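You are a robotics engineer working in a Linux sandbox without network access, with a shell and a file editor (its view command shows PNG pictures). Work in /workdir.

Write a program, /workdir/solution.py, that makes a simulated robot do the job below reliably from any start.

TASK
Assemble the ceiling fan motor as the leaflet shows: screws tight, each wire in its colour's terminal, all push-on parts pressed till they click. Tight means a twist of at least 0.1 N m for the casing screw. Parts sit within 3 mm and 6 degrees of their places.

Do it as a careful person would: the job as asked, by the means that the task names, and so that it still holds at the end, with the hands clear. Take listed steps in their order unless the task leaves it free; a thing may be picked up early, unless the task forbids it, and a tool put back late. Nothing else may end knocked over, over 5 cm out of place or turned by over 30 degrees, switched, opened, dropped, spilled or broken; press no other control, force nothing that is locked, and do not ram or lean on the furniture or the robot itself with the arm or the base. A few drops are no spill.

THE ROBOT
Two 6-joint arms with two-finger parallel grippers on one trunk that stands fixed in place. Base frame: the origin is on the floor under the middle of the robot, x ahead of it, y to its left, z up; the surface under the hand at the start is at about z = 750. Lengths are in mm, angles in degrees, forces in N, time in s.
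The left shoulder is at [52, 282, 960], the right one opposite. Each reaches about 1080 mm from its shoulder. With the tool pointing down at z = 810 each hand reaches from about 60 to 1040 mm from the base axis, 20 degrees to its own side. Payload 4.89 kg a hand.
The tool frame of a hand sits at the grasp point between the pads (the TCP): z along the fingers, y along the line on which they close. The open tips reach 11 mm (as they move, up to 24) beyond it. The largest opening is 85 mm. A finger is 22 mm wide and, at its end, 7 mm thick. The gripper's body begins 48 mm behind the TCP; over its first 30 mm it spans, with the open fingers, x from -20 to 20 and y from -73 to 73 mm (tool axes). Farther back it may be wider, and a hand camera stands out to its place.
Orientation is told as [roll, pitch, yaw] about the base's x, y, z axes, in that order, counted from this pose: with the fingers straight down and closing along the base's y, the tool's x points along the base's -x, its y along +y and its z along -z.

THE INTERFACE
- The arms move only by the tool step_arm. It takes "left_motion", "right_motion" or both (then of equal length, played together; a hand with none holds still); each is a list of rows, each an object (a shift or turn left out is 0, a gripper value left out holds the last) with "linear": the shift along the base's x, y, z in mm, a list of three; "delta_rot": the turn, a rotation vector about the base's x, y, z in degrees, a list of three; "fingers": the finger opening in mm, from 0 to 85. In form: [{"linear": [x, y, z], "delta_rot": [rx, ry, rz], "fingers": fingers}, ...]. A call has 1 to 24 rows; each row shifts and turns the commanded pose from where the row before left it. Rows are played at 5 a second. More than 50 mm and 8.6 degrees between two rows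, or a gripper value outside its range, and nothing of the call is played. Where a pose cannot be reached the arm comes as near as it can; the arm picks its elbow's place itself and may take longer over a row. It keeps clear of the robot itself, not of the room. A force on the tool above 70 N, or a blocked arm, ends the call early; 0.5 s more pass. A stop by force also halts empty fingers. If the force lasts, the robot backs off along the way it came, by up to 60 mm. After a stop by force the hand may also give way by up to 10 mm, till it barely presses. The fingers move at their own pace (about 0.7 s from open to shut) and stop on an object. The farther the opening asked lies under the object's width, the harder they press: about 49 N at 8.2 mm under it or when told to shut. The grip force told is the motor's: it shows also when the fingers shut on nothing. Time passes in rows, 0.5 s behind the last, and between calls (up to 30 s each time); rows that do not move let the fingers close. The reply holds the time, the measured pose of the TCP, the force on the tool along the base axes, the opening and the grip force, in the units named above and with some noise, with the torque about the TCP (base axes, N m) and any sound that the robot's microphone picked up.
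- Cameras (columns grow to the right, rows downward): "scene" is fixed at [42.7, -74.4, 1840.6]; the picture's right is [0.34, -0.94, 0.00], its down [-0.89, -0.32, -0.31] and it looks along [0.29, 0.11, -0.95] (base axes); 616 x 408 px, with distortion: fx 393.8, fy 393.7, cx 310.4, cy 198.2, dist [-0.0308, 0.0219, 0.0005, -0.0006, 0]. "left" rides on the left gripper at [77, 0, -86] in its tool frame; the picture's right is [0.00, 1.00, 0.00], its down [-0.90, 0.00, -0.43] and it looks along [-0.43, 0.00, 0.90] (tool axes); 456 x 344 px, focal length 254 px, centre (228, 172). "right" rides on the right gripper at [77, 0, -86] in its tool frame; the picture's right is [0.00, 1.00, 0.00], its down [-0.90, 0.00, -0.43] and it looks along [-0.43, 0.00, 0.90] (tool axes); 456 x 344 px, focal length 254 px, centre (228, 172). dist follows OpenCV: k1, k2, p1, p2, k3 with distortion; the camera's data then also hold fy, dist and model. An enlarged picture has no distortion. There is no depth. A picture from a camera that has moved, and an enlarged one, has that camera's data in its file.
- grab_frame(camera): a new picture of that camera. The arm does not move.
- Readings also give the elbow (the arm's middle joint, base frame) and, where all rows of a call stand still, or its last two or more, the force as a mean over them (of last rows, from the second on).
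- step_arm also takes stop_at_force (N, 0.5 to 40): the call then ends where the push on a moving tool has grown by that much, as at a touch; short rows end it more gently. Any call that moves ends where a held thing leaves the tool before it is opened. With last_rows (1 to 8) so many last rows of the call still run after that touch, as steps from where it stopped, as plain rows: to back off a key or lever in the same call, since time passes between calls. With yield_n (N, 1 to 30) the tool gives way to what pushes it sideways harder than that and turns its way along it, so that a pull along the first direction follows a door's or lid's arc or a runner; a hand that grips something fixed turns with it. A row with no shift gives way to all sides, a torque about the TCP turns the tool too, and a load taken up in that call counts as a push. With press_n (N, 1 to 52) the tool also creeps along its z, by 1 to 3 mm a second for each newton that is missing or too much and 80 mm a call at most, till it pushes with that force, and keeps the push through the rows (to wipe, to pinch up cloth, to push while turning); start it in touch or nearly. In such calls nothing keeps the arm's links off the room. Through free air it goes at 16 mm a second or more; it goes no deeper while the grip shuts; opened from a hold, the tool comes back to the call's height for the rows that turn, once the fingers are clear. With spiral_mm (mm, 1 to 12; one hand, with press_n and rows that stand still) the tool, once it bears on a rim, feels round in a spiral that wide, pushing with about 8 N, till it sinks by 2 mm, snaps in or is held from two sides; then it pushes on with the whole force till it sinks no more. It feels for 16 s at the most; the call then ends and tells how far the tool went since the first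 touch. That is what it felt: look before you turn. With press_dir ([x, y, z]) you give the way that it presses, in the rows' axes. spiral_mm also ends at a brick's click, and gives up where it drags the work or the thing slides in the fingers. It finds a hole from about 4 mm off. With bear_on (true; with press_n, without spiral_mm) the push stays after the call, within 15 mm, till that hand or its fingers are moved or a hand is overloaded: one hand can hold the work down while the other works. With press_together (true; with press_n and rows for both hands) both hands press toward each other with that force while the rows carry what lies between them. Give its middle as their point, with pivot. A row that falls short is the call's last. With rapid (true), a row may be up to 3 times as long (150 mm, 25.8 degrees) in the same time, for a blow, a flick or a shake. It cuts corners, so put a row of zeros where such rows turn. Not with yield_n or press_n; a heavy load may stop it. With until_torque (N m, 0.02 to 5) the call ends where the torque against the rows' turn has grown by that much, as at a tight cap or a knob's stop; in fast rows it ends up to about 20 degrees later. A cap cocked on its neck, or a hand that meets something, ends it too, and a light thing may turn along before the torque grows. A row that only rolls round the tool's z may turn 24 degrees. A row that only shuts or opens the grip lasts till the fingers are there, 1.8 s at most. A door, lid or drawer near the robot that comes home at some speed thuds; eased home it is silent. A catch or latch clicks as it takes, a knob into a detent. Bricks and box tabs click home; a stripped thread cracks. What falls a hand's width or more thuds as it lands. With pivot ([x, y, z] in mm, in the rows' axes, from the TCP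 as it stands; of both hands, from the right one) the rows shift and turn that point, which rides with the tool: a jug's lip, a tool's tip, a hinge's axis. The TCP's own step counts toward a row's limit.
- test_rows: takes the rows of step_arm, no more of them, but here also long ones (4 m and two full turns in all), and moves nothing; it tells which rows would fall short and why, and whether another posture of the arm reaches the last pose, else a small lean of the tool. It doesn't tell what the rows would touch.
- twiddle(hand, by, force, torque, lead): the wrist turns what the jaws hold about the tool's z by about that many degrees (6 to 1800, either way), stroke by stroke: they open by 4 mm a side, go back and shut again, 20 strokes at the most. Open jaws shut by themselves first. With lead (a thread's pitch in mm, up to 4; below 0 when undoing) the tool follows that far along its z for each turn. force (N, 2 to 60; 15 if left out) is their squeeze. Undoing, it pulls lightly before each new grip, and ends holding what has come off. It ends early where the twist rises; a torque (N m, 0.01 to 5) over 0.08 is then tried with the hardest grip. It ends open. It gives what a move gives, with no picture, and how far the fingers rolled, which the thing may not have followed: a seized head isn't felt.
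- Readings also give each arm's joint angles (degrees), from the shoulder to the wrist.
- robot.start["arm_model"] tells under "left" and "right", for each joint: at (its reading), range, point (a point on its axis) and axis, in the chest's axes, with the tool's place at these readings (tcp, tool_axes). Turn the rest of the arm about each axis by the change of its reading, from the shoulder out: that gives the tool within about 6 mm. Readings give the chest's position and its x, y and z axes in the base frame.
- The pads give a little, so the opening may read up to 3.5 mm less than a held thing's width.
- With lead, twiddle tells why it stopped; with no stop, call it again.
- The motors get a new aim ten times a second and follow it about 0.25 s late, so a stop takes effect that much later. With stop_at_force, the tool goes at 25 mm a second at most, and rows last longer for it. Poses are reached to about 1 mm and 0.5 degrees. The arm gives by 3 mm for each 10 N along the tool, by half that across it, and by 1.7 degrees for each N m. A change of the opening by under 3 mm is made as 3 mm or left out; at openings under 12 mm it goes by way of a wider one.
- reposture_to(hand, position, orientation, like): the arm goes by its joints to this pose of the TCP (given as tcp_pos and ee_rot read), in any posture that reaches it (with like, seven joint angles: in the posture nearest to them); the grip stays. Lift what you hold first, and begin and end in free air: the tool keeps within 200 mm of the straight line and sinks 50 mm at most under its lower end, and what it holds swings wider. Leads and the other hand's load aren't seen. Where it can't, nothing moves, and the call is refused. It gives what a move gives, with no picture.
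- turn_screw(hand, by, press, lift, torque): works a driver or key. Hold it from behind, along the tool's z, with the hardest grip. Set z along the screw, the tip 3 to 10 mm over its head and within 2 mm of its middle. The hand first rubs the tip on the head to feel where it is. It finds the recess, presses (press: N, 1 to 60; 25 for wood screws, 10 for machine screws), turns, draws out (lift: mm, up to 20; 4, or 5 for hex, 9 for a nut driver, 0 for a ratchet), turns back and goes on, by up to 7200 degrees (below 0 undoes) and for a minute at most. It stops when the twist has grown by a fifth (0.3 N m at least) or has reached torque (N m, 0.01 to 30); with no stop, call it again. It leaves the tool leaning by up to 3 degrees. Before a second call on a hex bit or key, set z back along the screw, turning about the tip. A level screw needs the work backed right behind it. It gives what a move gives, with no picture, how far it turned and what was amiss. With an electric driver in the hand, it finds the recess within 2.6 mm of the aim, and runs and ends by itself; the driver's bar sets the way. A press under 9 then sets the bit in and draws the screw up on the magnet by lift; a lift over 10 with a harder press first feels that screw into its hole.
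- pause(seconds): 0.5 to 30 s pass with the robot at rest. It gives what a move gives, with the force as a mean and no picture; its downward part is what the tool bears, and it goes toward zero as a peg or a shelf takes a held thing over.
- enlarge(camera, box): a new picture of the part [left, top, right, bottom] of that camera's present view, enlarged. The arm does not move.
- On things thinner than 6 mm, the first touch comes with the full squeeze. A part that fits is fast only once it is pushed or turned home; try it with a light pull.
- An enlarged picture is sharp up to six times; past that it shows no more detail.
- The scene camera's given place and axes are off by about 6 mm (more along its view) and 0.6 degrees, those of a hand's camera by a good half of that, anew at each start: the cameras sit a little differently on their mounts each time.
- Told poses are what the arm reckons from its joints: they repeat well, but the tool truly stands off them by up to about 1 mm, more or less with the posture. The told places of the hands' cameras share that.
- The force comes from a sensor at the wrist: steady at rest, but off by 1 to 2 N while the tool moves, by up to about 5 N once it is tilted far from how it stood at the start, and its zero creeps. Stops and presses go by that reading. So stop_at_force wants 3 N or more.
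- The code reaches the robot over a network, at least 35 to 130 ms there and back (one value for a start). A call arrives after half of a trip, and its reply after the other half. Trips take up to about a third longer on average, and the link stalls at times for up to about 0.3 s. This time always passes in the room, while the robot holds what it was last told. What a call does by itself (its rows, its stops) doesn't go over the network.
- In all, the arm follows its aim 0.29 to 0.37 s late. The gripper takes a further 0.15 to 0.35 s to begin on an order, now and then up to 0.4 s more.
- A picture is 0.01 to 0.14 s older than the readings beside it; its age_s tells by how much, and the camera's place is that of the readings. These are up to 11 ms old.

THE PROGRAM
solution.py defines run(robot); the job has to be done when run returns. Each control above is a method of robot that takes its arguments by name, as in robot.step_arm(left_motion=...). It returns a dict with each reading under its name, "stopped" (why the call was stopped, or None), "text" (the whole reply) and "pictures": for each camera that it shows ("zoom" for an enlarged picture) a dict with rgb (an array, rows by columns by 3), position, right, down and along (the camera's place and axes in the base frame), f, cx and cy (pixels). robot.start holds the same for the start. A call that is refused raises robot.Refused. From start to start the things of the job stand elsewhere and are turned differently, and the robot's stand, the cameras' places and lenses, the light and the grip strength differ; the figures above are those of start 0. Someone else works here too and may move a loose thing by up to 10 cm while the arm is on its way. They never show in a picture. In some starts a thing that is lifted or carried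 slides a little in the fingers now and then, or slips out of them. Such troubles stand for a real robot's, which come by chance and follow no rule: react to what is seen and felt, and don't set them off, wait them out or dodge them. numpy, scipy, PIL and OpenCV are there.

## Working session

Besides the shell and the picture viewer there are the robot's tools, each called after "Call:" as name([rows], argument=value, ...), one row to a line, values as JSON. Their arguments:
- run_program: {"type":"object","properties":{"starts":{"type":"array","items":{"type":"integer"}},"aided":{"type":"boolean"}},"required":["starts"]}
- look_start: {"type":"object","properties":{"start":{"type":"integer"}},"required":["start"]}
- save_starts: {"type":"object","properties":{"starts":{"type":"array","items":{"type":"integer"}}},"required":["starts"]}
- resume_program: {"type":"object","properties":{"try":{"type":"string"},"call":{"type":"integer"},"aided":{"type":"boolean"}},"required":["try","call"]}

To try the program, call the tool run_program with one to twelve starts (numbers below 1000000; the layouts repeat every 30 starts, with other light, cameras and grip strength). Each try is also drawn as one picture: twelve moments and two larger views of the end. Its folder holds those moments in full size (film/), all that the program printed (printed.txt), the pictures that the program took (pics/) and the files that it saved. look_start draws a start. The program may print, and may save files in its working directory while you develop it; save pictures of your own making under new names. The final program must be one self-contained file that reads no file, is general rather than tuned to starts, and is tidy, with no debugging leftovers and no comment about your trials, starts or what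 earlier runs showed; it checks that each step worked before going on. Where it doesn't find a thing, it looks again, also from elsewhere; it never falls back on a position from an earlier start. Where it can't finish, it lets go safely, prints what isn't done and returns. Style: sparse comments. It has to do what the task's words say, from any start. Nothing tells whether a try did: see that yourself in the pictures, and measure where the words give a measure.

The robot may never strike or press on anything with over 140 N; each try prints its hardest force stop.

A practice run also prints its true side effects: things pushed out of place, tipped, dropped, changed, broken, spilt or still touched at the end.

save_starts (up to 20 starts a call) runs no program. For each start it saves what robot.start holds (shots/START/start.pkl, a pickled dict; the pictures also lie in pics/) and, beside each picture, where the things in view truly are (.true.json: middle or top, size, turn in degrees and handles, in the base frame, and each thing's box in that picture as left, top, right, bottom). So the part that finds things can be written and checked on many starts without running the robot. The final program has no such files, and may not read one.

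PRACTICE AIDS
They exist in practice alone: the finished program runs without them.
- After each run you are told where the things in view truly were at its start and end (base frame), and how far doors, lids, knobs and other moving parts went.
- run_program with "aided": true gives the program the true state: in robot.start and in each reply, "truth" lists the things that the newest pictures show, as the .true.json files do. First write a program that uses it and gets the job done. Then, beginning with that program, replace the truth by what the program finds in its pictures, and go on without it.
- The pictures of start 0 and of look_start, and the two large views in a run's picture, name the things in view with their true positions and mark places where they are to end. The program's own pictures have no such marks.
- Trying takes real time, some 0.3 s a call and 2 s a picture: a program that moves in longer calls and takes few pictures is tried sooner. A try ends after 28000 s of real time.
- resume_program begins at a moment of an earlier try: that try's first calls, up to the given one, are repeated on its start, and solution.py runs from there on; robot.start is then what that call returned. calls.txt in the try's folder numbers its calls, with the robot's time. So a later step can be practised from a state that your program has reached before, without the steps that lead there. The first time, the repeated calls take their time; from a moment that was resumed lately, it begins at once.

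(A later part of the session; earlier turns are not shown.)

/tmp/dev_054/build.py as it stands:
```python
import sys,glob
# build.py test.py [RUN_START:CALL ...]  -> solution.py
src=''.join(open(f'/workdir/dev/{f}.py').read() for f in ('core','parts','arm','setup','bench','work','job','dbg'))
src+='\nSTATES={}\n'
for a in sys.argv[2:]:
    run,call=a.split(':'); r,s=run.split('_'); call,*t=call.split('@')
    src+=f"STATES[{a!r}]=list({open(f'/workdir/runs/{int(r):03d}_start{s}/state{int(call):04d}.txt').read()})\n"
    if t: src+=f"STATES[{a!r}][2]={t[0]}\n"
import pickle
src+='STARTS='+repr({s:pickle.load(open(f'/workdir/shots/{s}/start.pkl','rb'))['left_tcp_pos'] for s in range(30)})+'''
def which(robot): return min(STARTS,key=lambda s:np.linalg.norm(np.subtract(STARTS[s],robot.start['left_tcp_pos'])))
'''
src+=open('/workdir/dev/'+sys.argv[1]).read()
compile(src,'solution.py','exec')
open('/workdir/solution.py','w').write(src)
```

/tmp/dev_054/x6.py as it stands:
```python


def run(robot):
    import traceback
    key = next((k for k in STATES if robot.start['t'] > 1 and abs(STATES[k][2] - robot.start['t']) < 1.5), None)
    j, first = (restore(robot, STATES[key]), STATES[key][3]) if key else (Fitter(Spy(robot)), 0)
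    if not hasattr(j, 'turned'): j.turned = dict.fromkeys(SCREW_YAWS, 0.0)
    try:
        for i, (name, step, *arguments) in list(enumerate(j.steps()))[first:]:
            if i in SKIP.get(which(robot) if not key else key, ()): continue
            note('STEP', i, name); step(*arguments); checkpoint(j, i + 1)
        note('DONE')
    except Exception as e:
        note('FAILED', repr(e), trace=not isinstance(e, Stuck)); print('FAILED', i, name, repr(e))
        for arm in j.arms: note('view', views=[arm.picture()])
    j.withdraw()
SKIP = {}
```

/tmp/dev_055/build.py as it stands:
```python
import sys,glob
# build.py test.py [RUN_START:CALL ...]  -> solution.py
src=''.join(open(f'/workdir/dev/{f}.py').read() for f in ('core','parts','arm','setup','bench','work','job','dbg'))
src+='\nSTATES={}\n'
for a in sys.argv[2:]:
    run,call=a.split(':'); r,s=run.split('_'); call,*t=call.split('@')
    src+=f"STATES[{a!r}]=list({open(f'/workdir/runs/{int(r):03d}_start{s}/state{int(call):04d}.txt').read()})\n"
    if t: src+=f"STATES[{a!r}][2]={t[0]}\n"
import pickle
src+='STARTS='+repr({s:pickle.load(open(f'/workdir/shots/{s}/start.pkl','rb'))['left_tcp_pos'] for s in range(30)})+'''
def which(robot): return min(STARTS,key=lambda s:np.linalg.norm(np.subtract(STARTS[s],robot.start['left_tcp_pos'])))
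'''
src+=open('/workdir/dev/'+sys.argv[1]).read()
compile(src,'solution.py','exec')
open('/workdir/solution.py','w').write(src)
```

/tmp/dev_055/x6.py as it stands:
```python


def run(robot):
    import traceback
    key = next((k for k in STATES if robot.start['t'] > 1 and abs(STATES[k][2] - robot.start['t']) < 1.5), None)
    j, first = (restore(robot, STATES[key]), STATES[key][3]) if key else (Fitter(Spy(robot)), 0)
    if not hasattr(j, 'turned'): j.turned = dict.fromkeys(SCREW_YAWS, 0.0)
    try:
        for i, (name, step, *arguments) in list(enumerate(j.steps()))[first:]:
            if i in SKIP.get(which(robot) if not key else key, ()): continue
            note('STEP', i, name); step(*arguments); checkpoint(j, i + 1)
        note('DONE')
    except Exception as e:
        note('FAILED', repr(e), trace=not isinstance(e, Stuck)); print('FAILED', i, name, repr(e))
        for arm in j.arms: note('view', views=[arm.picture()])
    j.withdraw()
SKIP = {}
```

Call:
run_program(starts=[300,301,302,303,304,305,306,307,308,309,310,311])

```text
start 300: the program ran to its end; ended at 2115 s after 962 calls; force stops 0; side effects: none; picture: runs/057_start300/film.png
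truly, at the start (base frame, mm): fan rotor middle [524.0, -105.0, 773.0], turned -90.0 degrees; wound stator middle [339.0, -105.0, 828.0], turned -177.0 degrees; brass spacer middle [264.0, 418.0, 770.0], turned 114.0 degrees; upper fan casing middle [512.0, 459.0, 784.0], turned 163.0 degrees; stop collar middle [314.0, 260.0, 775.0], turned -90.0 degrees; red-sealed bearing middle [314.0, 455.0, 775.0], turned -90.0 degrees; blue-sealed bearing middle [314.0, 385.0, 775.0], turned -90.0 degrees; casing screw middle [360.0, 352.0, 766.0], turned -37.0 degrees; casing screw middle [489.0, 263.0, 766.0], turned -8.0 degrees; casing screw middle [249.0, -75.0, 754.0], turned -107.0 degrees; nylon terminal holder middle [280.0, 50.0, 771.0], turned -142.0 degrees; running capacitor middle [295.0, -254.0, 775.0], turned -116.0 degrees; red wire tail middle [474.0, -220.0, 798.0], turned -90.0 degrees; black wire tail middle [429.0, -220.0, 798.0], turned -90.0 degrees; rubber shaft cap middle [601.0, -279.0, 770.0], turned 44.0 degrees; red screwdriver middle [429.0, -295.0, 777.0], turned 180.0 degrees
truly, at the end (base frame, mm): fan rotor middle [467.0, 109.0, 785.0], turned -61.0 degrees; wound stator middle [466.0, 109.0, 829.0], turned -178.0 degrees; brass spacer middle [467.0, 109.0, 805.0], turned 102.0 degrees; upper fan casing middle [467.0, 110.0, 811.0], turned 149.0 degrees; stop collar middle [467.0, 110.0, 842.0], turned -91.0 degrees; red-sealed bearing middle [466.0, 109.0, 772.0], turned -91.0 degrees; blue-sealed bearing middle [467.0, 110.0, 831.0], turned -91.0 degrees; casing screw middle [553.0, 108.0, 790.0], turned -144.0 degrees; casing screw middle [424.0, 185.0, 790.0], turned -1.0 degrees; casing screw middle [422.0, 35.0, 790.0], turned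 -144.0 degrees; nylon terminal holder middle [467.0, 116.0, 856.0], turned -91.0 degrees; running capacitor middle [467.0, 142.0, 873.0], turned -170.0 degrees; red wire tail middle [450.0, 79.0, 887.0], turned -90.0 degrees; blue wire tail middle [466.0, 79.0, 887.0], turned -90.0 degrees; black wire tail middle [482.0, 78.0, 887.0], turned -89.0 degrees; rubber shaft cap middle [466.0, 109.0, 886.0], turned 136.0 degrees
The motor is assembled.

start 301: the program ran to its end; ended at 2471 s after 1071 calls; force stops 0; side effects: none; picture: runs/057_start301/film.png
truly, at the start (base frame, mm): fan rotor middle [474.0, -205.0, 773.0], turned -90.0 degrees; wound stator middle [304.0, -195.0, 828.0], turned -70.0 degrees; brass spacer middle [220.0, 134.0, 770.0], turned -170.0 degrees; upper fan casing middle [470.0, 376.0, 784.0], turned -179.0 degrees; stop collar middle [264.0, 160.0, 775.0], turned -90.0 degrees; red-sealed bearing middle [264.0, 355.0, 775.0], turned -90.0 degrees; blue-sealed bearing middle [264.0, 285.0, 775.0], turned -90.0 degrees; casing screw middle [290.0, 238.0, 766.0], turned 137.0 degrees; casing screw middle [200.0, -226.0, 754.0], turned -174.0 degrees; casing screw middle [230.0, 73.0, 766.0], turned -127.0 degrees; nylon terminal holder middle [253.0, -22.0, 771.0], turned -29.0 degrees; running capacitor middle [212.0, -329.0, 775.0], turned 17.0 degrees; red wire tail middle [424.0, -320.0, 798.0], turned -90.0 degrees; blue wire tail middle [334.0, -320.0, 798.0], turned -90.0 degrees; black wire tail middle [379.0, -320.0, 798.0], turned -90.0 degrees; rubber shaft cap middle [549.0, -68.0, 770.0], turned 74.0 degrees
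truly, at the end (base frame, mm): fan rotor middle [416.0, 9.0, 785.0], turned -61.0 degrees; wound stator middle [416.0, 9.0, 829.0], turned -72.0 degrees; brass spacer middle [415.0, 10.0, 805.0], turned -177.0 degrees; upper fan casing middle [416.0, 10.0, 811.0], turned 149.0 degrees; stop collar middle [416.0, 9.0, 841.0], turned -91.0 degrees; red-sealed bearing middle [416.0, 9.0, 772.0], turned -91.0 degrees; blue-sealed bearing middle [416.0, 10.0, 831.0], turned -91.0 degrees; casing screw middle [373.0, 85.0, 790.0], turned 13.0 degrees; casing screw middle [371.0, -66.0, 790.0], turned 83.0 degrees; casing screw middle [503.0, 8.0, 790.0], turned -166.0 degrees; nylon terminal holder middle [416.0, 16.0, 856.0], turned -91.0 degrees; running capacitor middle [417.0, 42.0, 873.0], turned 11.0 degrees; red wire tail middle [399.0, -21.0, 887.0], turned -91.0 degrees; blue wire tail middle [415.0, -21.0, 887.0], turned -91.0 degrees; black wire tail middle [431.0, -22.0, 887.0], turned -91.0 degrees; rubber shaft cap middle [416.0, 9.0, 886.0], turned 164.0 degrees
The motor is assembled.

start 302: the program ran to its end; ended at 2192 s after 939 calls; force stops 0; side effects: none; picture: runs/057_start302/film.png
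truly, at the start (base frame, mm): fan rotor middle [524.0, -205.0, 773.0], turned -90.0 degrees; wound stator middle [354.0, -195.0, 828.0], turned -70.0 degrees; brass spacer middle [260.0, 155.0, 770.0], turned 28.0 degrees; upper fan casing middle [489.0, 285.0, 784.0], turned -65.0 degrees; stop collar middle [314.0, 160.0, 775.0], turned -90.0 degrees; red-sealed bearing middle [314.0, 355.0, 775.0], turned -90.0 degrees; blue-sealed bearing middle [314.0, 285.0, 775.0], turned -90.0 degrees; casing screw middle [266.0, 248.0, 766.0], turned -11.0 degrees; casing screw middle [278.0, 350.0, 766.0], turned 27.0 degrees; casing screw middle [341.0, 103.0, 766.0], turned 93.0 degrees; nylon terminal holder middle [308.0, -25.0, 771.0], turned -1.0 degrees; running capacitor middle [264.0, -301.0, 775.0], turned -100.0 degrees; red wire tail middle [474.0, -320.0, 798.0], turned -90.0 degrees; blue wire tail middle [384.0, -320.0, 798.0], turned -90.0 degrees; black wire tail middle [429.0, -320.0, 798.0], turned -90.0 degrees; rubber shaft cap middle [618.0, -374.0, 770.0], turned -145.0 degrees
truly, at the end (base frame, mm): fan rotor middle [466.0, 9.0, 785.0], turned -61.0 degrees; wound stator middle [466.0, 9.0, 829.0], turned -72.0 degrees; brass spacer middle [466.0, 9.0, 805.0], turned 35.0 degrees; upper fan casing middle [466.0, 9.0, 811.0], turned -91.0 degrees; stop collar middle [466.0, 9.0, 841.0], turned -91.0 degrees; red-sealed bearing middle [466.0, 9.0, 772.0], turned -90.0 degrees; blue-sealed bearing middle [466.0, 9.0, 831.0], turned -91.0 degrees; casing screw middle [421.0, -66.0, 790.0], turned 128.0 degrees; casing screw middle [423.0, 85.0, 790.0], turned 178.0 degrees; casing screw middle [553.0, 8.0, 790.0], turned -134.0 degrees;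 nylon terminal holder middle [466.0, 16.0, 856.0], turned -92.0 degrees; running capacitor middle [467.0, 42.0, 873.0], turned 10.0 degrees; red wire tail middle [449.0, -21.0, 887.0], turned -91.0 degrees; blue wire tail middle [465.0, -21.0, 887.0], turned -91.0 degrees; black wire tail middle [481.0, -22.0, 887.0], turned -91.0 degrees; rubber shaft cap middle [466.0, 9.0, 886.0], turned -56.0 degrees
The motor is assembled.

start 303: the program ran to its end; ended at 2057 s after 905 calls; force stops 0; side effects: none; picture: runs/057_start303/film.png
truly, at the start (base frame, mm): fan rotor middle [624.0, -255.0, 773.0], turned -90.0 degrees; wound stator middle [454.0, -245.0, 828.0], turned -70.0 degrees; brass spacer middle [473.0, 131.0, 770.0], turned 174.0 degrees; upper fan casing middle [618.0, 313.0, 784.0], turned -174.0 degrees; stop collar middle [414.0, 110.0, 775.0], turned -90.0 degrees; red-sealed bearing middle [414.0, 305.0, 775.0], turned -90.0 degrees; blue-sealed bearing middle [414.0, 235.0, 775.0], turned -90.0 degrees; casing screw middle [337.0, 149.0, 754.0], turned 159.0 degrees; casing screw middle [589.0, 143.0, 766.0], turned 1.0 degrees; casing screw middle [339.0, 92.0, 754.0], turned 136.0 degrees; nylon terminal holder middle [399.0, -30.0, 771.0], turned -47.0 degrees; running capacitor middle [381.0, -439.0, 775.0], turned -26.0 degrees; red wire tail middle [574.0, -370.0, 798.0], turned -90.0 degrees; blue wire tail middle [484.0, -370.0, 798.0], turned -90.0 degrees; black wire tail middle [529.0, -370.0, 798.0], turned -90.0 degrees; rubber shaft cap middle [724.0, -391.0, 770.0], turned 170.0 degrees
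truly, at the end (base frame, mm): fan rotor middle [566.0, -41.0, 785.0], turned 59.0 degrees; wound stator middle [567.0, -41.0, 829.0], turned 48.0 degrees; brass spacer middle [566.0, -41.0, 805.0], turned -60.0 degrees; upper fan casing middle [567.0, -41.0, 811.0], turned 149.0 degrees; stop collar middle [566.0, -41.0, 841.0], turned -91.0 degrees; red-sealed bearing middle [566.0, -41.0, 772.0], turned 28.0 degrees; blue-sealed bearing middle [567.0, -41.0, 831.0], turned -91.0 degrees; casing screw middle [524.0, 36.0, 790.0], turned -23.0 degrees; casing screw middle [653.0, -42.0, 790.0], turned -136.0 degrees; casing screw middle [521.0, -115.0, 790.0], turned -79.0 degrees; nylon terminal holder middle [567.0, -34.0, 856.0], turned -92.0 degrees; running capacitor middle [568.0, -8.0, 873.0], turned -170.0 degrees; red wire tail middle [550.0, -71.0, 887.0], turned -91.0 degrees; blue wire tail middle [566.0, -71.0, 887.0], turned -92.0 degrees; black wire tail middle [582.0, -72.0, 887.0], turned -92.0 degrees; rubber shaft cap middle [567.0, -41.0, 886.0], turned -101.0 degrees
The motor is assembled.

start 304: the program ran to its end; ended at 2260 s after 984 calls; force stops 0; side effects: none; picture: runs/057_start304/film.png
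truly, at the start (base frame, mm): fan rotor middle [574.0, -155.0, 773.0], turned -90.0 degrees; wound stator middle [404.0, -145.0, 828.0], turned -70.0 degrees; brass spacer middle [336.0, 275.0, 770.0], turned -177.0 degrees; upper fan casing middle [545.0, 441.0, 784.0], turned 20.0 degrees; stop collar middle [364.0, 210.0, 775.0], turned -90.0 degrees; red-sealed bearing middle [364.0, 405.0, 775.0], turned -90.0 degrees; blue-sealed bearing middle [364.0, 335.0, 775.0], turned -90.0 degrees; casing screw middle [526.0, 231.0, 766.0], turned 44.0 degrees; casing screw middle [324.0, 369.0, 766.0], turned 76.0 degrees; casing screw middle [326.0, 99.0, 766.0], turned -169.0 degrees; nylon terminal holder middle [353.0, -8.0, 771.0], turned -78.0 degrees; running capacitor middle [347.0, -330.0, 775.0], turned -153.0 degrees; red wire tail middle [524.0, -270.0, 798.0], turned -90.0 degrees; blue wire tail middle [434.0, -270.0, 798.0], turned -90.0 degrees; black wire tail middle [479.0, -270.0, 798.0], turned -90.0 degrees; rubber shaft cap middle [616.0, -323.0, 770.0], turned -128.0 degrees
truly, at the end (base frame, mm): fan rotor middle [516.0, 59.0, 785.0], turned -60.0 degrees; wound stator middle [516.0, 59.0, 829.0], turned -74.0 degrees; brass spacer middle [516.0, 59.0, 805.0], turned 177.0 degrees; upper fan casing middle [516.0, 60.0, 811.0], turned 29.0 degrees; stop collar middle [515.0, 60.0, 842.0], turned -72.0 degrees; red-sealed bearing middle [516.0, 59.0, 772.0], turned -90.0 degrees; blue-sealed bearing middle [516.0, 60.0, 831.0], turned -96.0 degrees; casing screw middle [473.0, 135.0, 790.0], turned 45.0 degrees; casing screw middle [472.0, -16.0, 790.0], turned 96.0 degrees; casing screw middle [603.0, 59.0, 790.0], turned -133.0 degrees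; nylon terminal holder middle [516.0, 66.0, 856.0], turned -92.0 degrees; running capacitor middle [517.0, 93.0, 872.0], turned -168.0 degrees; red wire tail middle [499.0, 29.0, 887.0], turned -89.0 degrees; blue wire tail middle [515.0, 29.0, 887.0], turned -90.0 degrees; black wire tail middle [531.0, 28.0, 887.0], turned -46.0 degrees; rubber shaft cap middle [516.0, 59.0, 886.0], turned -35.0 degrees
The motor is assembled.

start 305: the program ran to its end; ended at 532 s after 392 calls; force stops 0; side effects: none; picture: runs/057_start305/film.png
truly, at the start (base frame, mm): fan rotor middle [624.0, -155.0, 773.0], turned -90.0 degrees; wound stator middle [394.0, -167.0, 825.0], turned -34.0 degrees; brass spacer middle [370.0, 371.0, 770.0], turned 14.0 degrees; upper fan casing middle [594.0, 366.0, 784.0], turned 107.0 degrees; stop collar middle [414.0, 210.0, 775.0], turned -90.0 degrees; red-sealed bearing middle [414.0, 405.0, 775.0], turned -90.0 degrees; blue-sealed bearing middle [414.0, 335.0, 775.0], turned -90.0 degrees; casing screw middle [381.0, 277.0, 766.0], turned -127.0 degrees; casing screw middle [573.0, 204.0, 766.0], turned 155.0 degrees; casing screw middle [360.0, 248.0, 765.0], turned 180.0 degrees; nylon terminal holder middle [403.0, -8.0, 771.0], turned -78.0 degrees; running capacitor middle [371.0, -328.0, 776.0], turned -151.0 degrees; red wire tail middle [574.0, -270.0, 798.0], turned -90.0 degrees; blue wire tail middle [484.0, -270.0, 798.0], turned -90.0 degrees; black wire tail middle [529.0, -270.0, 798.0], turned -90.0 degrees; rubber shaft cap middle [667.0, -287.0, 770.0], turned -49.0 degrees
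truly, at the end (base frame, mm): fan rotor middle [564.0, 60.0, 785.0], turned -59.0 degrees; wound stator middle [564.0, 60.0, 829.0], turned 41.0 degrees; brass spacer middle [564.0, 60.0, 805.0], turned 9.0 degrees; upper fan casing middle [560.0, 150.0, 843.0], turned 141.0 degrees; stop collar middle [414.0, 210.0, 775.0], turned -90.0 degrees; blue-sealed bearing middle [414.0, 335.0, 775.0], turned -90.0 degrees; casing screw middle [381.0, 277.0, 766.0], turned -127.0 degrees; casing screw middle [360.0, 248.0, 765.0], turned 180.0 degrees; nylon terminal holder middle [403.0, -8.0, 771.0], turned -78.0 degrees; running capacitor middle [371.0, -328.0, 776.0], turned -151.0 degrees; red wire tail middle [574.0, -270.0, 798.0], turned -90.0 degrees; blue wire tail middle [484.0, -270.0, 798.0], turned -90.0 degrees; black wire tail middle [529.0, -270.0, 798.0], turned -90.0 degrees; rubber shaft cap middle [667.0, -287.0, 770.0], turned -49.0 degrees
Stopped because the upper casing is not to be found. Not done: upper casing, blue bearing, screw, screw, screw, tightening a screw, tightening a screw, tightening a screw, putting the screwdriver back, finding how the motor stands, stop collar, terminal holder, turning the holder, capacitor, red wire, blue wire, black wire, rubber cap, turning the holder.

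start 306: the program ran to its end; ended at 1981 s after 919 calls; force stops 0; side effects: none; picture: runs/057_start306/film.png
truly, at the start (base frame, mm): fan rotor middle [474.0, -255.0, 773.0], turned -90.0 degrees; wound stator middle [304.0, -245.0, 828.0], turned -70.0 degrees; brass spacer middle [212.0, -27.0, 770.0], turned -35.0 degrees; upper fan casing middle [446.0, 292.0, 784.0], turned 164.0 degrees; stop collar middle [264.0, 110.0, 775.0], turned -90.0 degrees; red-sealed bearing middle [264.0, 305.0, 775.0], turned -90.0 degrees; blue-sealed bearing middle [264.0, 235.0, 775.0], turned -90.0 degrees; casing screw middle [287.0, 71.0, 766.0], turned -93.0 degrees; casing screw middle [201.0, 168.0, 754.0], turned -169.0 degrees; nylon terminal holder middle [253.0, -108.0, 771.0], turned -78.0 degrees; running capacitor middle [220.0, -362.0, 775.0], turned 20.0 degrees; red wire tail middle [424.0, -370.0, 798.0], turned -90.0 degrees; blue wire tail middle [334.0, -370.0, 798.0], turned -90.0 degrees; black wire tail middle [379.0, -370.0, 798.0], turned -90.0 degrees; rubber shaft cap middle [546.0, -375.0, 770.0], turned 33.0 degrees; fan leaflet middle [702.0, -70.0, 883.0], turned -86.0 degrees
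truly, at the end (base frame, mm): fan rotor middle [415.0, -42.0, 785.0], turned -60.0 degrees; wound stator middle [415.0, -41.0, 829.0], turned -71.0 degrees; brass spacer middle [415.0, -41.0, 805.0], turned -37.0 degrees; upper fan casing middle [415.0, -41.0, 811.0], turned 149.0 degrees; stop collar middle [415.0, -41.0, 841.0], turned -91.0 degrees; red-sealed bearing middle [415.0, -41.0, 772.0], turned -91.0 degrees; blue-sealed bearing middle [415.0, -41.0, 831.0], turned -90.0 degrees; casing screw middle [370.0, -116.0, 790.0], turned 174.0 degrees; casing screw middle [372.0, 35.0, 790.0], turned -9.0 degrees; casing screw middle [502.0, -41.0, 790.0], turned 85.0 degrees; nylon terminal holder middle [415.0, -34.0, 856.0], turned -90.0 degrees; running capacitor middle [415.0, -7.0, 872.0], turned -11.0 degrees; red wire tail middle [399.0, -71.0, 887.0], turned -90.0 degrees; blue wire tail middle [415.0, -71.0, 887.0], turned -90.0 degrees; black wire tail middle [431.0, -71.0, 887.0], turned -90.0 degrees; rubber shaft cap middle [415.0, -41.0, 886.0], turned 134.0 degrees
The motor is assembled.

start 307: the program ran to its end; ended at 2167 s after 955 calls; force stops 0; side effects: none; picture: runs/057_start307/film.png
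truly, at the start (base frame, mm): fan rotor middle [524.0, -155.0, 773.0], turned -90.0 degrees; wound stator middle [289.0, -178.0, 824.0], turned -6.0 degrees; brass spacer middle [308.0, 449.0, 770.0], turned -19.0 degrees; upper fan casing middle [495.0, 429.0, 784.0], turned -21.0 degrees; stop collar middle [314.0, 210.0, 775.0], turned -90.0 degrees; red-sealed bearing middle [314.0, 405.0, 775.0], turned -90.0 degrees; blue-sealed bearing middle [314.0, 335.0, 775.0], turned -90.0 degrees; casing screw middle [251.0, 342.0, 754.0], turned -114.0 degrees; casing screw middle [277.0, 316.0, 766.0], turned 96.0 degrees; casing screw middle [330.0, 241.0, 766.0], turned -65.0 degrees; nylon terminal holder middle [276.0, -6.0, 771.0], turned 127.0 degrees; running capacitor middle [286.0, -318.0, 776.0], turned 120.0 degrees; red wire tail middle [474.0, -270.0, 798.0], turned -90.0 degrees; blue wire tail middle [384.0, -270.0, 798.0], turned -90.0 degrees; black wire tail middle [429.0, -270.0, 798.0], turned -90.0 degrees; rubber shaft cap middle [567.0, -323.0, 770.0], turned -33.0 degrees
truly, at the end (base frame, mm): fan rotor middle [465.0, 59.0, 785.0], turned 59.0 degrees; wound stator middle [465.0, 59.0, 829.0], turned 174.0 degrees; brass spacer middle [466.0, 60.0, 805.0], turned 99.0 degrees; upper fan casing middle [466.0, 59.0, 811.0], turned 28.0 degrees; stop collar middle [465.0, 59.0, 841.0], turned -107.0 degrees; red-sealed bearing middle [465.0, 59.0, 772.0], turned 74.0 degrees; blue-sealed bearing middle [466.0, 59.0, 831.0], turned -91.0 degrees; casing screw middle [552.0, 57.0, 790.0], turned 82.0 degrees; casing screw middle [423.0, 135.0, 790.0], turned -177.0 degrees; casing screw middle [420.0, -15.0, 790.0], turned 114.0 degrees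; nylon terminal holder middle [466.0, 66.0, 856.0], turned -90.0 degrees; running capacitor middle [466.0, 92.0, 873.0], turned 0.0 degrees; red wire tail middle [450.0, 29.0, 887.0], turned -91.0 degrees; blue wire tail middle [466.0, 29.0, 887.0], turned -91.0 degrees; black wire tail middle [482.0, 29.0, 887.0], turned -92.0 degrees; rubber shaft cap middle [465.0, 59.0, 886.0], turned 56.0 degrees
The motor is assembled.

start 308: the program ran to its end; ended at 2258 s after 985 calls; force stops 0; side effects: none; picture: runs/057_start308/film.png
truly, at the start (base frame, mm): fan rotor middle [524.0, -205.0, 773.0], turned -90.0 degrees; wound stator middle [354.0, -195.0, 828.0], turned -70.0 degrees; brass spacer middle [264.0, 369.0, 770.0], turned -60.0 degrees; upper fan casing middle [489.0, 285.0, 784.0], turned -65.0 degrees; stop collar middle [314.0, 160.0, 775.0], turned -90.0 degrees; red-sealed bearing middle [314.0, 355.0, 775.0], turned -90.0 degrees; blue-sealed bearing middle [314.0, 285.0, 775.0], turned -90.0 degrees; casing screw middle [233.0, -80.0, 754.0], turned 175.0 degrees; casing screw middle [237.0, 209.0, 754.0], turned 142.0 degrees; casing screw middle [236.0, -226.0, 754.0], turned 162.0 degrees; nylon terminal holder middle [303.0, -58.0, 771.0], turned -78.0 degrees; running capacitor middle [344.0, -306.0, 775.0], turned -106.0 degrees; red wire tail middle [474.0, -320.0, 798.0], turned -90.0 degrees; blue wire tail middle [384.0, -320.0, 798.0], turned -90.0 degrees; black wire tail middle [429.0, -320.0, 798.0], turned -90.0 degrees; rubber shaft cap middle [600.0, -360.0, 770.0], turned 8.0 degrees
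truly, at the end (base frame, mm): fan rotor middle [467.0, 9.0, 785.0], turned -61.0 degrees; wound stator middle [466.0, 9.0, 829.0], turned -70.0 degrees; brass spacer middle [466.0, 9.0, 805.0], turned -64.0 degrees; upper fan casing middle [466.0, 9.0, 811.0], turned -91.0 degrees; stop collar middle [466.0, 9.0, 842.0], turned -92.0 degrees; red-sealed bearing middle [466.0, 9.0, 772.0], turned -91.0 degrees; blue-sealed bearing middle [466.0, 9.0, 831.0], turned -91.0 degrees; casing screw middle [423.0, 85.0, 790.0], turned 178.0 degrees; casing screw middle [553.0, 8.0, 790.0], turned -149.0 degrees; casing screw middle [421.0, -65.0, 790.0], turned 123.0 degrees; nylon terminal holder middle [466.0, 16.0, 856.0], turned -92.0 degrees; running capacitor middle [467.0, 42.0, 872.0], turned -169.0 degrees; red wire tail middle [449.0, -21.0, 887.0], turned -89.0 degrees; blue wire tail middle [465.0, -21.0, 887.0], turned -88.0 degrees; black wire tail middle [481.0, -22.0, 887.0], turned -90.0 degrees; rubber shaft cap middle [466.0, 9.0, 886.0], turned 100.0 degrees
The motor is assembled.

start 309: the program ran to its end; ended at 2349 s after 1052 calls; force stops 0; side effects: none; picture: runs/057_start309/film.png
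truly, at the start (base frame, mm): fan rotor middle [624.0, -205.0, 773.0], turned -90.0 degrees; wound stator middle [454.0, -195.0, 828.0], turned -70.0 degrees; brass spacer middle [386.0, 467.0, 761.0], turned 176.0 degrees; upper fan casing middle [608.0, 376.0, 784.0], turned 172.0 degrees; stop collar middle [414.0, 160.0, 775.0], turned -90.0 degrees; red-sealed bearing middle [414.0, 355.0, 775.0], turned -90.0 degrees; blue-sealed bearing middle [414.0, 285.0, 775.0], turned -90.0 degrees; casing screw middle [355.0, 118.0, 760.0], turned -138.0 degrees; casing screw middle [425.0, 108.0, 766.0], turned 120.0 degrees; casing screw middle [349.0, -107.0, 754.0], turned -26.0 degrees; nylon terminal holder middle [403.0, -58.0, 771.0], turned -78.0 degrees; running capacitor middle [397.0, -373.0, 775.0], turned -99.0 degrees; red wire tail middle [574.0, -320.0, 798.0], turned -90.0 degrees; blue wire tail middle [484.0, -320.0, 798.0], turned -90.0 degrees; black wire tail middle [529.0, -320.0, 798.0], turned -90.0 degrees; rubber shaft cap middle [702.0, -334.0, 770.0], turned -20.0 degrees
truly, at the end (base frame, mm): wound stator middle [566.0, 9.0, 829.0], turned 48.0 degrees; upper fan casing middle [567.0, 9.0, 811.0], turned 149.0 degrees; stop collar middle [566.0, 9.0, 841.0], turned -92.0 degrees; blue-sealed bearing middle [567.0, 9.0, 831.0], turned -91.0 degrees; casing screw middle [653.0, 8.0, 790.0], turned -150.0 degrees; casing screw middle [524.0, 85.0, 790.0], turned 63.0 degrees; casing screw middle [521.0, -66.0, 790.0], turned -50.0 degrees; nylon terminal holder middle [566.0, 16.0, 856.0], turned -92.0 degrees; running capacitor middle [568.0, 42.0, 873.0], turned 167.0 degrees; red wire tail middle [549.0, -21.0, 887.0], turned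 -91.0 degrees; blue wire tail middle [565.0, -22.0, 887.0], turned -92.0 degrees; black wire tail middle [581.0, -22.0, 887.0], turned -91.0 degrees; rubber shaft cap middle [566.0, 9.0, 886.0], turned 71.0 degrees
The motor is assembled.

start 310: the program ran to its end; ended at 2056 s after 924 calls; force stops 0; side effects: none; picture: runs/057_start310/film.png
truly, at the start (base frame, mm): fan rotor middle [474.0, -255.0, 773.0], turned -90.0 degrees; wound stator middle [304.0, -245.0, 828.0], turned -70.0 degrees; brass spacer middle [278.0, 377.0, 770.0], turned 4.0 degrees; upper fan casing middle [441.0, 293.0, 784.0], turned -159.0 degrees; stop collar middle [264.0, 110.0, 775.0], turned -90.0 degrees; red-sealed bearing middle [264.0, 305.0, 775.0], turned -90.0 degrees; blue-sealed bearing middle [264.0, 235.0, 775.0], turned -90.0 degrees; casing screw middle [210.0, 155.0, 766.0], turned 91.0 degrees; casing screw middle [216.0, 120.0, 766.0], turned 8.0 degrees; casing screw middle [361.0, 114.0, 766.0], turned 124.0 degrees; nylon terminal holder middle [253.0, -108.0, 771.0], turned -78.0 degrees; running capacitor middle [232.0, -390.0, 775.0], turned -56.0 degrees; red wire tail middle [424.0, -370.0, 798.0], turned -90.0 degrees; blue wire tail middle [334.0, -370.0, 798.0], turned -90.0 degrees; black wire tail middle [379.0, -370.0, 798.0], turned -90.0 degrees; rubber shaft cap middle [552.0, -403.0, 770.0], turned 45.0 degrees
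truly, at the end (base frame, mm): wound stator middle [415.0, -41.0, 829.0], turned -72.0 degrees; brass spacer middle [415.0, -41.0, 805.0], turned -3.0 degrees; upper fan casing middle [415.0, -41.0, 811.0], turned 149.0 degrees; stop collar middle [415.0, -41.0, 841.0], turned -90.0 degrees; red-sealed bearing middle [415.0, -41.0, 772.0], turned -91.0 degrees; blue-sealed bearing middle [415.0, -41.0, 831.0], turned -90.0 degrees; casing screw middle [371.0, -116.0, 790.0], turned 102.0 degrees; casing screw middle [373.0, 35.0, 790.0], turned 0.0 degrees; casing screw middle [502.0, -42.0, 790.0], turned -131.0 degrees; nylon terminal holder middle [415.0, -34.0, 856.0], turned -91.0 degrees; running capacitor middle [416.0, -8.0, 872.0], turned -7.0 degrees; red wire tail middle [399.0, -71.0, 887.0], turned -91.0 degrees; blue wire tail middle [415.0, -72.0, 887.0], turned -91.0 degrees; black wire tail middle [431.0, -72.0, 887.0], turned -91.0 degrees; rubber shaft cap middle [415.0, -41.0, 886.0], turned 133.0 degrees
The motor is assembled.

start 311: the program ran to its end; ended at 2671 s after 1237 calls; force stops 0; side effects: none; picture: runs/057_start311/film.png
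truly, at the start (base frame, mm): fan rotor middle [624.0, -255.0, 773.0], turned -90.0 degrees; wound stator middle [454.0, -245.0, 828.0], turned -70.0 degrees; brass spacer middle [368.0, 381.0, 770.0], turned 82.0 degrees; upper fan casing middle [589.0, 235.0, 784.0], turned -65.0 degrees; stop collar middle [414.0, 110.0, 775.0], turned -90.0 degrees; red-sealed bearing middle [414.0, 305.0, 775.0], turned -90.0 degrees; blue-sealed bearing middle [414.0, 235.0, 775.0], turned -90.0 degrees; casing screw middle [368.0, -29.0, 766.0], turned 29.0 degrees; casing screw middle [352.0, 196.0, 754.0], turned 138.0 degrees; casing screw middle [345.0, -243.0, 754.0], turned -158.0 degrees; nylon terminal holder middle [403.0, -108.0, 771.0], turned -78.0 degrees; running capacitor middle [435.0, -351.0, 775.0], turned -149.0 degrees; red wire tail middle [574.0, -370.0, 798.0], turned -90.0 degrees; blue wire tail middle [484.0, -370.0, 798.0], turned -90.0 degrees; black wire tail middle [529.0, -370.0, 798.0], turned -90.0 degrees; rubber shaft cap middle [725.0, -364.0, 770.0], turned -8.0 degrees
truly, at the end (base frame, mm): wound stator middle [566.0, -41.0, 829.0], turned -73.0 degrees; upper fan casing middle [566.0, -41.0, 811.0], turned -91.0 degrees; stop collar middle [566.0, -41.0, 841.0], turned -92.0 degrees; blue-sealed bearing middle [566.0, -41.0, 831.0], turned -91.0 degrees; casing screw middle [653.0, -42.0, 790.0], turned -127.0 degrees; casing screw middle [522.0, -115.0, 790.0], turned 134.0 degrees; casing screw middle [524.0, 36.0, 790.0], turned -68.0 degrees; nylon terminal holder middle [566.0, -34.0, 856.0], turned -92.0 degrees; running capacitor middle [568.0, -8.0, 873.0], turned 169.0 degrees; red wire tail middle [549.0, -70.0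, 887.0], turned -92.0 degrees; blue wire tail middle [565.0, -71.0, 887.0], turned -92.0 degrees; black wire tail middle [581.0, -72.0, 887.0], turned -90.0 degrees; rubber shaft cap middle [566.0, -41.0, 886.0], turned 81.0 degrees
The motor is assembled.
```

View /workdir/runs/057_start305/film.png

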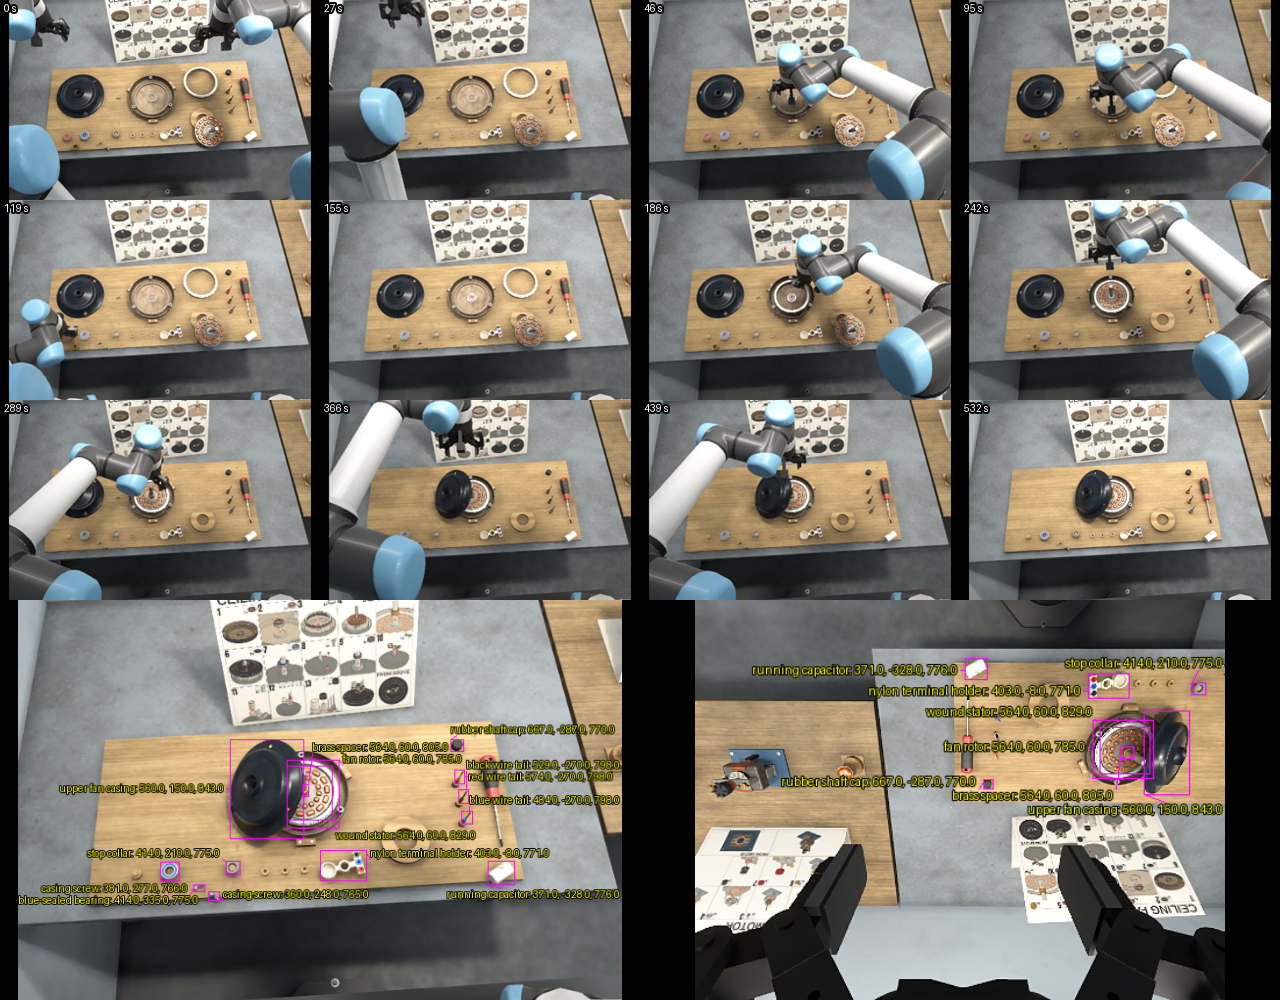

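```bash
cd /workdir && ls runs/057_start305 | head; ls runs/057_start305/pics | grep png | tr '\n' ' ' | tail -c 2600; echo; sed -n '195,250p' runs/057_start305/calls.txt | cut -c1-170
```

```text
calls.txt
film
film.png
pics
printed.txt
solution.py
000_left.png 000_right.png 000_scene.png 004_left.png 006_zoom.png 008_zoom.png 011_zoom.png 014_zoom.png 017_zoom.png 019_zoom.png 021_zoom.png 024_left.png 025_zoom.png 026_zoom.png 028_left.png 029_zoom.png 030_zoom.png 032_left.png 033_zoom.png 034_zoom.png 038_zoom.png 041_zoom.png 043_zoom.png 047_zoom.png 049_zoom.png 052_zoom.png 054_zoom.png 057_right.png 058_zoom.png 059_zoom.png 061_right.png 062_zoom.png 063_zoom.png 065_right.png 066_zoom.png 067_zoom.png 070_zoom.png 072_zoom.png 076_zoom.png 078_zoom.png 083_zoom.png 086_zoom.png 099_zoom.png 116_zoom.png 118_zoom.png 123_zoom.png 125_zoom.png 137_zoom.png 146_zoom.png 148_zoom.png 151_zoom.png 153_zoom.png 158_zoom.png 160_zoom.png 173_zoom.png 183_zoom.png 185_zoom.png 189_zoom.png 191_zoom.png 195_zoom.png 198_zoom.png 210_zoom.png 219_zoom.png 221_zoom.png 225_zoom.png 227_zoom.png 231_zoom.png 233_zoom.png 238_zoom.png 240_zoom.png 254_zoom.png 256_zoom.png 260_zoom.png 262_zoom.png 267_zoom.png 269_zoom.png 273_zoom.png 275_zoom.png 279_zoom.png 281_zoom.png 284_left.png 285_zoom.png 286_zoom.png 289_zoom.png 291_zoom.png 295_zoom.png 297_zoom.png 302_zoom.png 304_zoom.png 308_left.png 309_zoom.png 310_zoom.png 312_left.png 313_zoom.png 314_zoom.png 316_left.png 317_zoom.png 318_zoom.png 321_right.png 322_zoom.png 323_zoom.png 325_right.png 326_zoom.png 327_zoom.png 329_right.png 330_zoom.png 331_zoom.png 336_zoom.png 338_zoom.png 340_left.png 341_zoom.png 342_zoom.png 345_zoom.png 347_zoom.png 349_left.png 350_zoom.png 351_zoom.png 353_left.png 354_zoom.png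 355_zoom.png 357_left.png 358_zoom.png 359_zoom.png 363_right.png 364_zoom.png 365_zoom.png 367_right.png 368_zoom.png 369_zoom.png 371_right.png 372_zoom.png 373_zoom.png 376_zoom.png 379_zoom.png 381_zoom.png 385_zoom.png 387_zoom.png 390_left.png 391_zoom.png 392_zoom.png 394_left.png 395_zoom.png 396_zoom.png 398_left.png 399_zoom.png 400_zoom.png 403_right.png 404_zoom.png 405_zoom.png 407_right.png 408_zoom.png 409_zoom.png 411_right.png 412_zoom.png 413_zoom.png 416_zoom.png 419_zoom.png 421_zoom.png 426_zoom.png 428_zoom.png 
195 293.3 s step_arm
196 295.6 s step_arm
197 295.7 s enlarge
198 297.8 s step_arm
199 297.8 s enlarge
200 298.4 s test_rows
201 299.3 s step_arm
202 301.6 s step_arm
203 301.6 s enlarge
204 303.5 s step_arm
205 303.6 s enlarge
206 303.6 s test_rows
207 304.5 s step_arm
208 308.0 s step_arm
209 308.1 s enlarge
210 310.2 s step_arm
211 310.3 s enlarge
212 312.1 s test_rows
213 314.0 s step_arm
214 316.7 s step_arm
215 318.8 s step_arm
216 319.7 s step_arm
217 321.4 s step_arm
218 321.4 s test_rows
219 324.7 s step_arm
220 326.0 s step_arm
221 326.0 s test_rows
222 326.9 s step_arm
223 330.0 s step_arm
224 330.1 s enlarge
225 332.0 s step_arm
226 332.0 s enlarge
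227 332.6 s test_rows
228 333.5 s step_arm
229 335.8 s step_arm
230 335.8 s enlarge
231 337.7 s step_arm
232 337.8 s enlarge
233 337.9 s test_rows
234 338.8 s step_arm
235 341.3 s step_arm
236 341.3 s enlarge
237 343.2 s step_arm
238 343.3 s enlarge
239 343.4 s test_rows
240 344.3 s step_arm
241 348.0 s step_arm
242 348.0 s enlarge
243 349.9 s step_arm
244 350.0 s enlarge
245 350.1 s test_rows
246 351.0 s step_arm
247 353.5 s step_arm
248 353.5 s enlarge
249 355.6 s step_arm
250 355.7 s enlarge
```

```bash
cd /workdir && cat dev/pv.py; python3 - <<'E'
from PIL import Image
fs=['254','260','279','281','284_left','289','291','295','302','376','379','381']
M=Image.new('RGB',(4*380,3*287))
for k,f in enumerate(fs):
    M.paste(Image.open(f'runs/057_start305/pics/{f if "_" in f else f+"_zoom"}.png').resize((380,287)),((k%4)*380,(k//4)*287))
M.save('m.png')
E
sed 's/\[first:\]:/[first:LAST]:/' dev/x6.py > dev/x15.py; echo "LAST = 5" >> dev/x15.py; python3 dev/build.py x15.py
```

```text
import sys,glob,os
from PIL import Image,ImageDraw
# pv.py RUN_START scale cols first last : the run's own pictures
r,s=sys.argv[1].split('_'); sc=float(sys.argv[2]); cols=int(sys.argv[3]); a,b=map(int,sys.argv[4:6])
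fs=sorted((int(os.path.basename(f).split('_')[0]),f) for f in glob.glob(f'/workdir/runs/{int(r):03d}_start{s}/pics/*.png'))
fs=[x for x in fs if a<=x[0]<=b]
w,h=int(457*sc),int(345*sc)
M=Image.new('RGB',(w*cols,h*((len(fs)+cols-1)//cols)))
for k,(n,f) in enumerate(fs):
    i=Image.open(f).convert('RGB').resize((w,h),Image.LANCZOS); ImageDraw.Draw(i).text((2,2),str(n),fill=(255,0,255)); M.paste(i,((k%cols)*w,(k//cols)*h))
M.save('/workdir/m.png'); print(len(fs),M.size)
```

View /workdir/m.png

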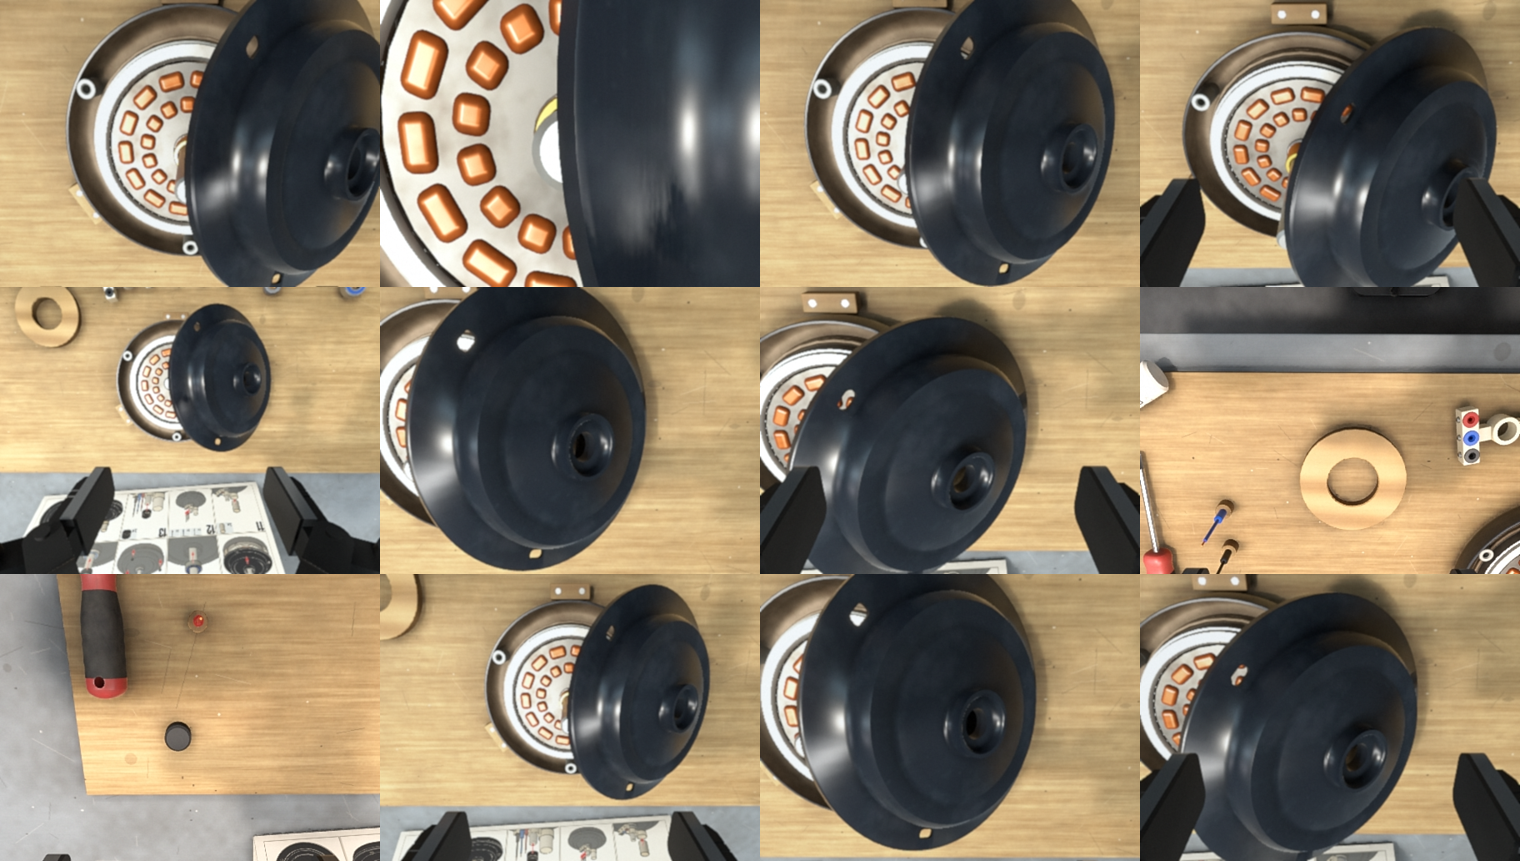

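Call:
run_program(starts=[305], aided=true)

```text
start 305: the program ran to its end; ended at 301 s after 197 calls; force stops 0; side effects: none; picture: runs/058_start305/film.png
truly, at the start (base frame, mm): fan rotor middle [624.0, -155.0, 773.0], turned -90.0 degrees; wound stator middle [394.0, -167.0, 825.0], turned -34.0 degrees; brass spacer middle [370.0, 371.0, 770.0], turned 14.0 degrees; upper fan casing middle [594.0, 366.0, 784.0], turned 107.0 degrees; stop collar middle [414.0, 210.0, 775.0], turned -90.0 degrees; red-sealed bearing middle [414.0, 405.0, 775.0], turned -90.0 degrees; blue-sealed bearing middle [414.0, 335.0, 775.0], turned -90.0 degrees; casing screw middle [381.0, 277.0, 766.0], turned -127.0 degrees; casing screw middle [573.0, 204.0, 766.0], turned 155.0 degrees; casing screw middle [360.0, 248.0, 765.0], turned 180.0 degrees; nylon terminal holder middle [403.0, -8.0, 771.0], turned -78.0 degrees; running capacitor middle [371.0, -328.0, 776.0], turned -151.0 degrees; red wire tail middle [574.0, -270.0, 798.0], turned -90.0 degrees; blue wire tail middle [484.0, -270.0, 798.0], turned -90.0 degrees; black wire tail middle [529.0, -270.0, 798.0], turned -90.0 degrees; rubber shaft cap middle [667.0, -287.0, 770.0], turned -49.0 degrees
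truly, at the end (base frame, mm): fan rotor middle [564.0, 59.0, 785.0], turned -60.0 degrees; wound stator middle [564.0, 60.0, 829.0], turned 38.0 degrees; brass spacer middle [564.0, 60.0, 805.0], turned -7.0 degrees; upper fan casing middle [594.0, 366.0, 784.0], turned 107.0 degrees; stop collar middle [414.0, 210.0, 775.0], turned -90.0 degrees; red-sealed bearing middle [564.0, 60.0, 772.0], turned -90.0 degrees; blue-sealed bearing middle [414.0, 335.0, 775.0], turned -90.0 degrees; casing screw middle [381.0, 277.0, 766.0], turned -127.0 degrees; casing screw middle [573.0, 204.0, 766.0], turned 155.0 degrees; casing screw middle [360.0, 248.0, 765.0], turned 180.0 degrees; nylon terminal holder middle [403.0, -8.0, 771.0], turned -78.0 degrees; running capacitor middle [371.0, -328.0, 776.0], turned -151.0 degrees; red wire tail middle [574.0, -270.0, 798.0], turned -90.0 degrees; blue wire tail middle [484.0, -270.0, 798.0], turned -90.0 degrees; black wire tail middle [529.0, -270.0, 798.0], turned -90.0 degrees; rubber shaft cap middle [667.0, -287.0, 770.0], turned -49.0 degrees
```

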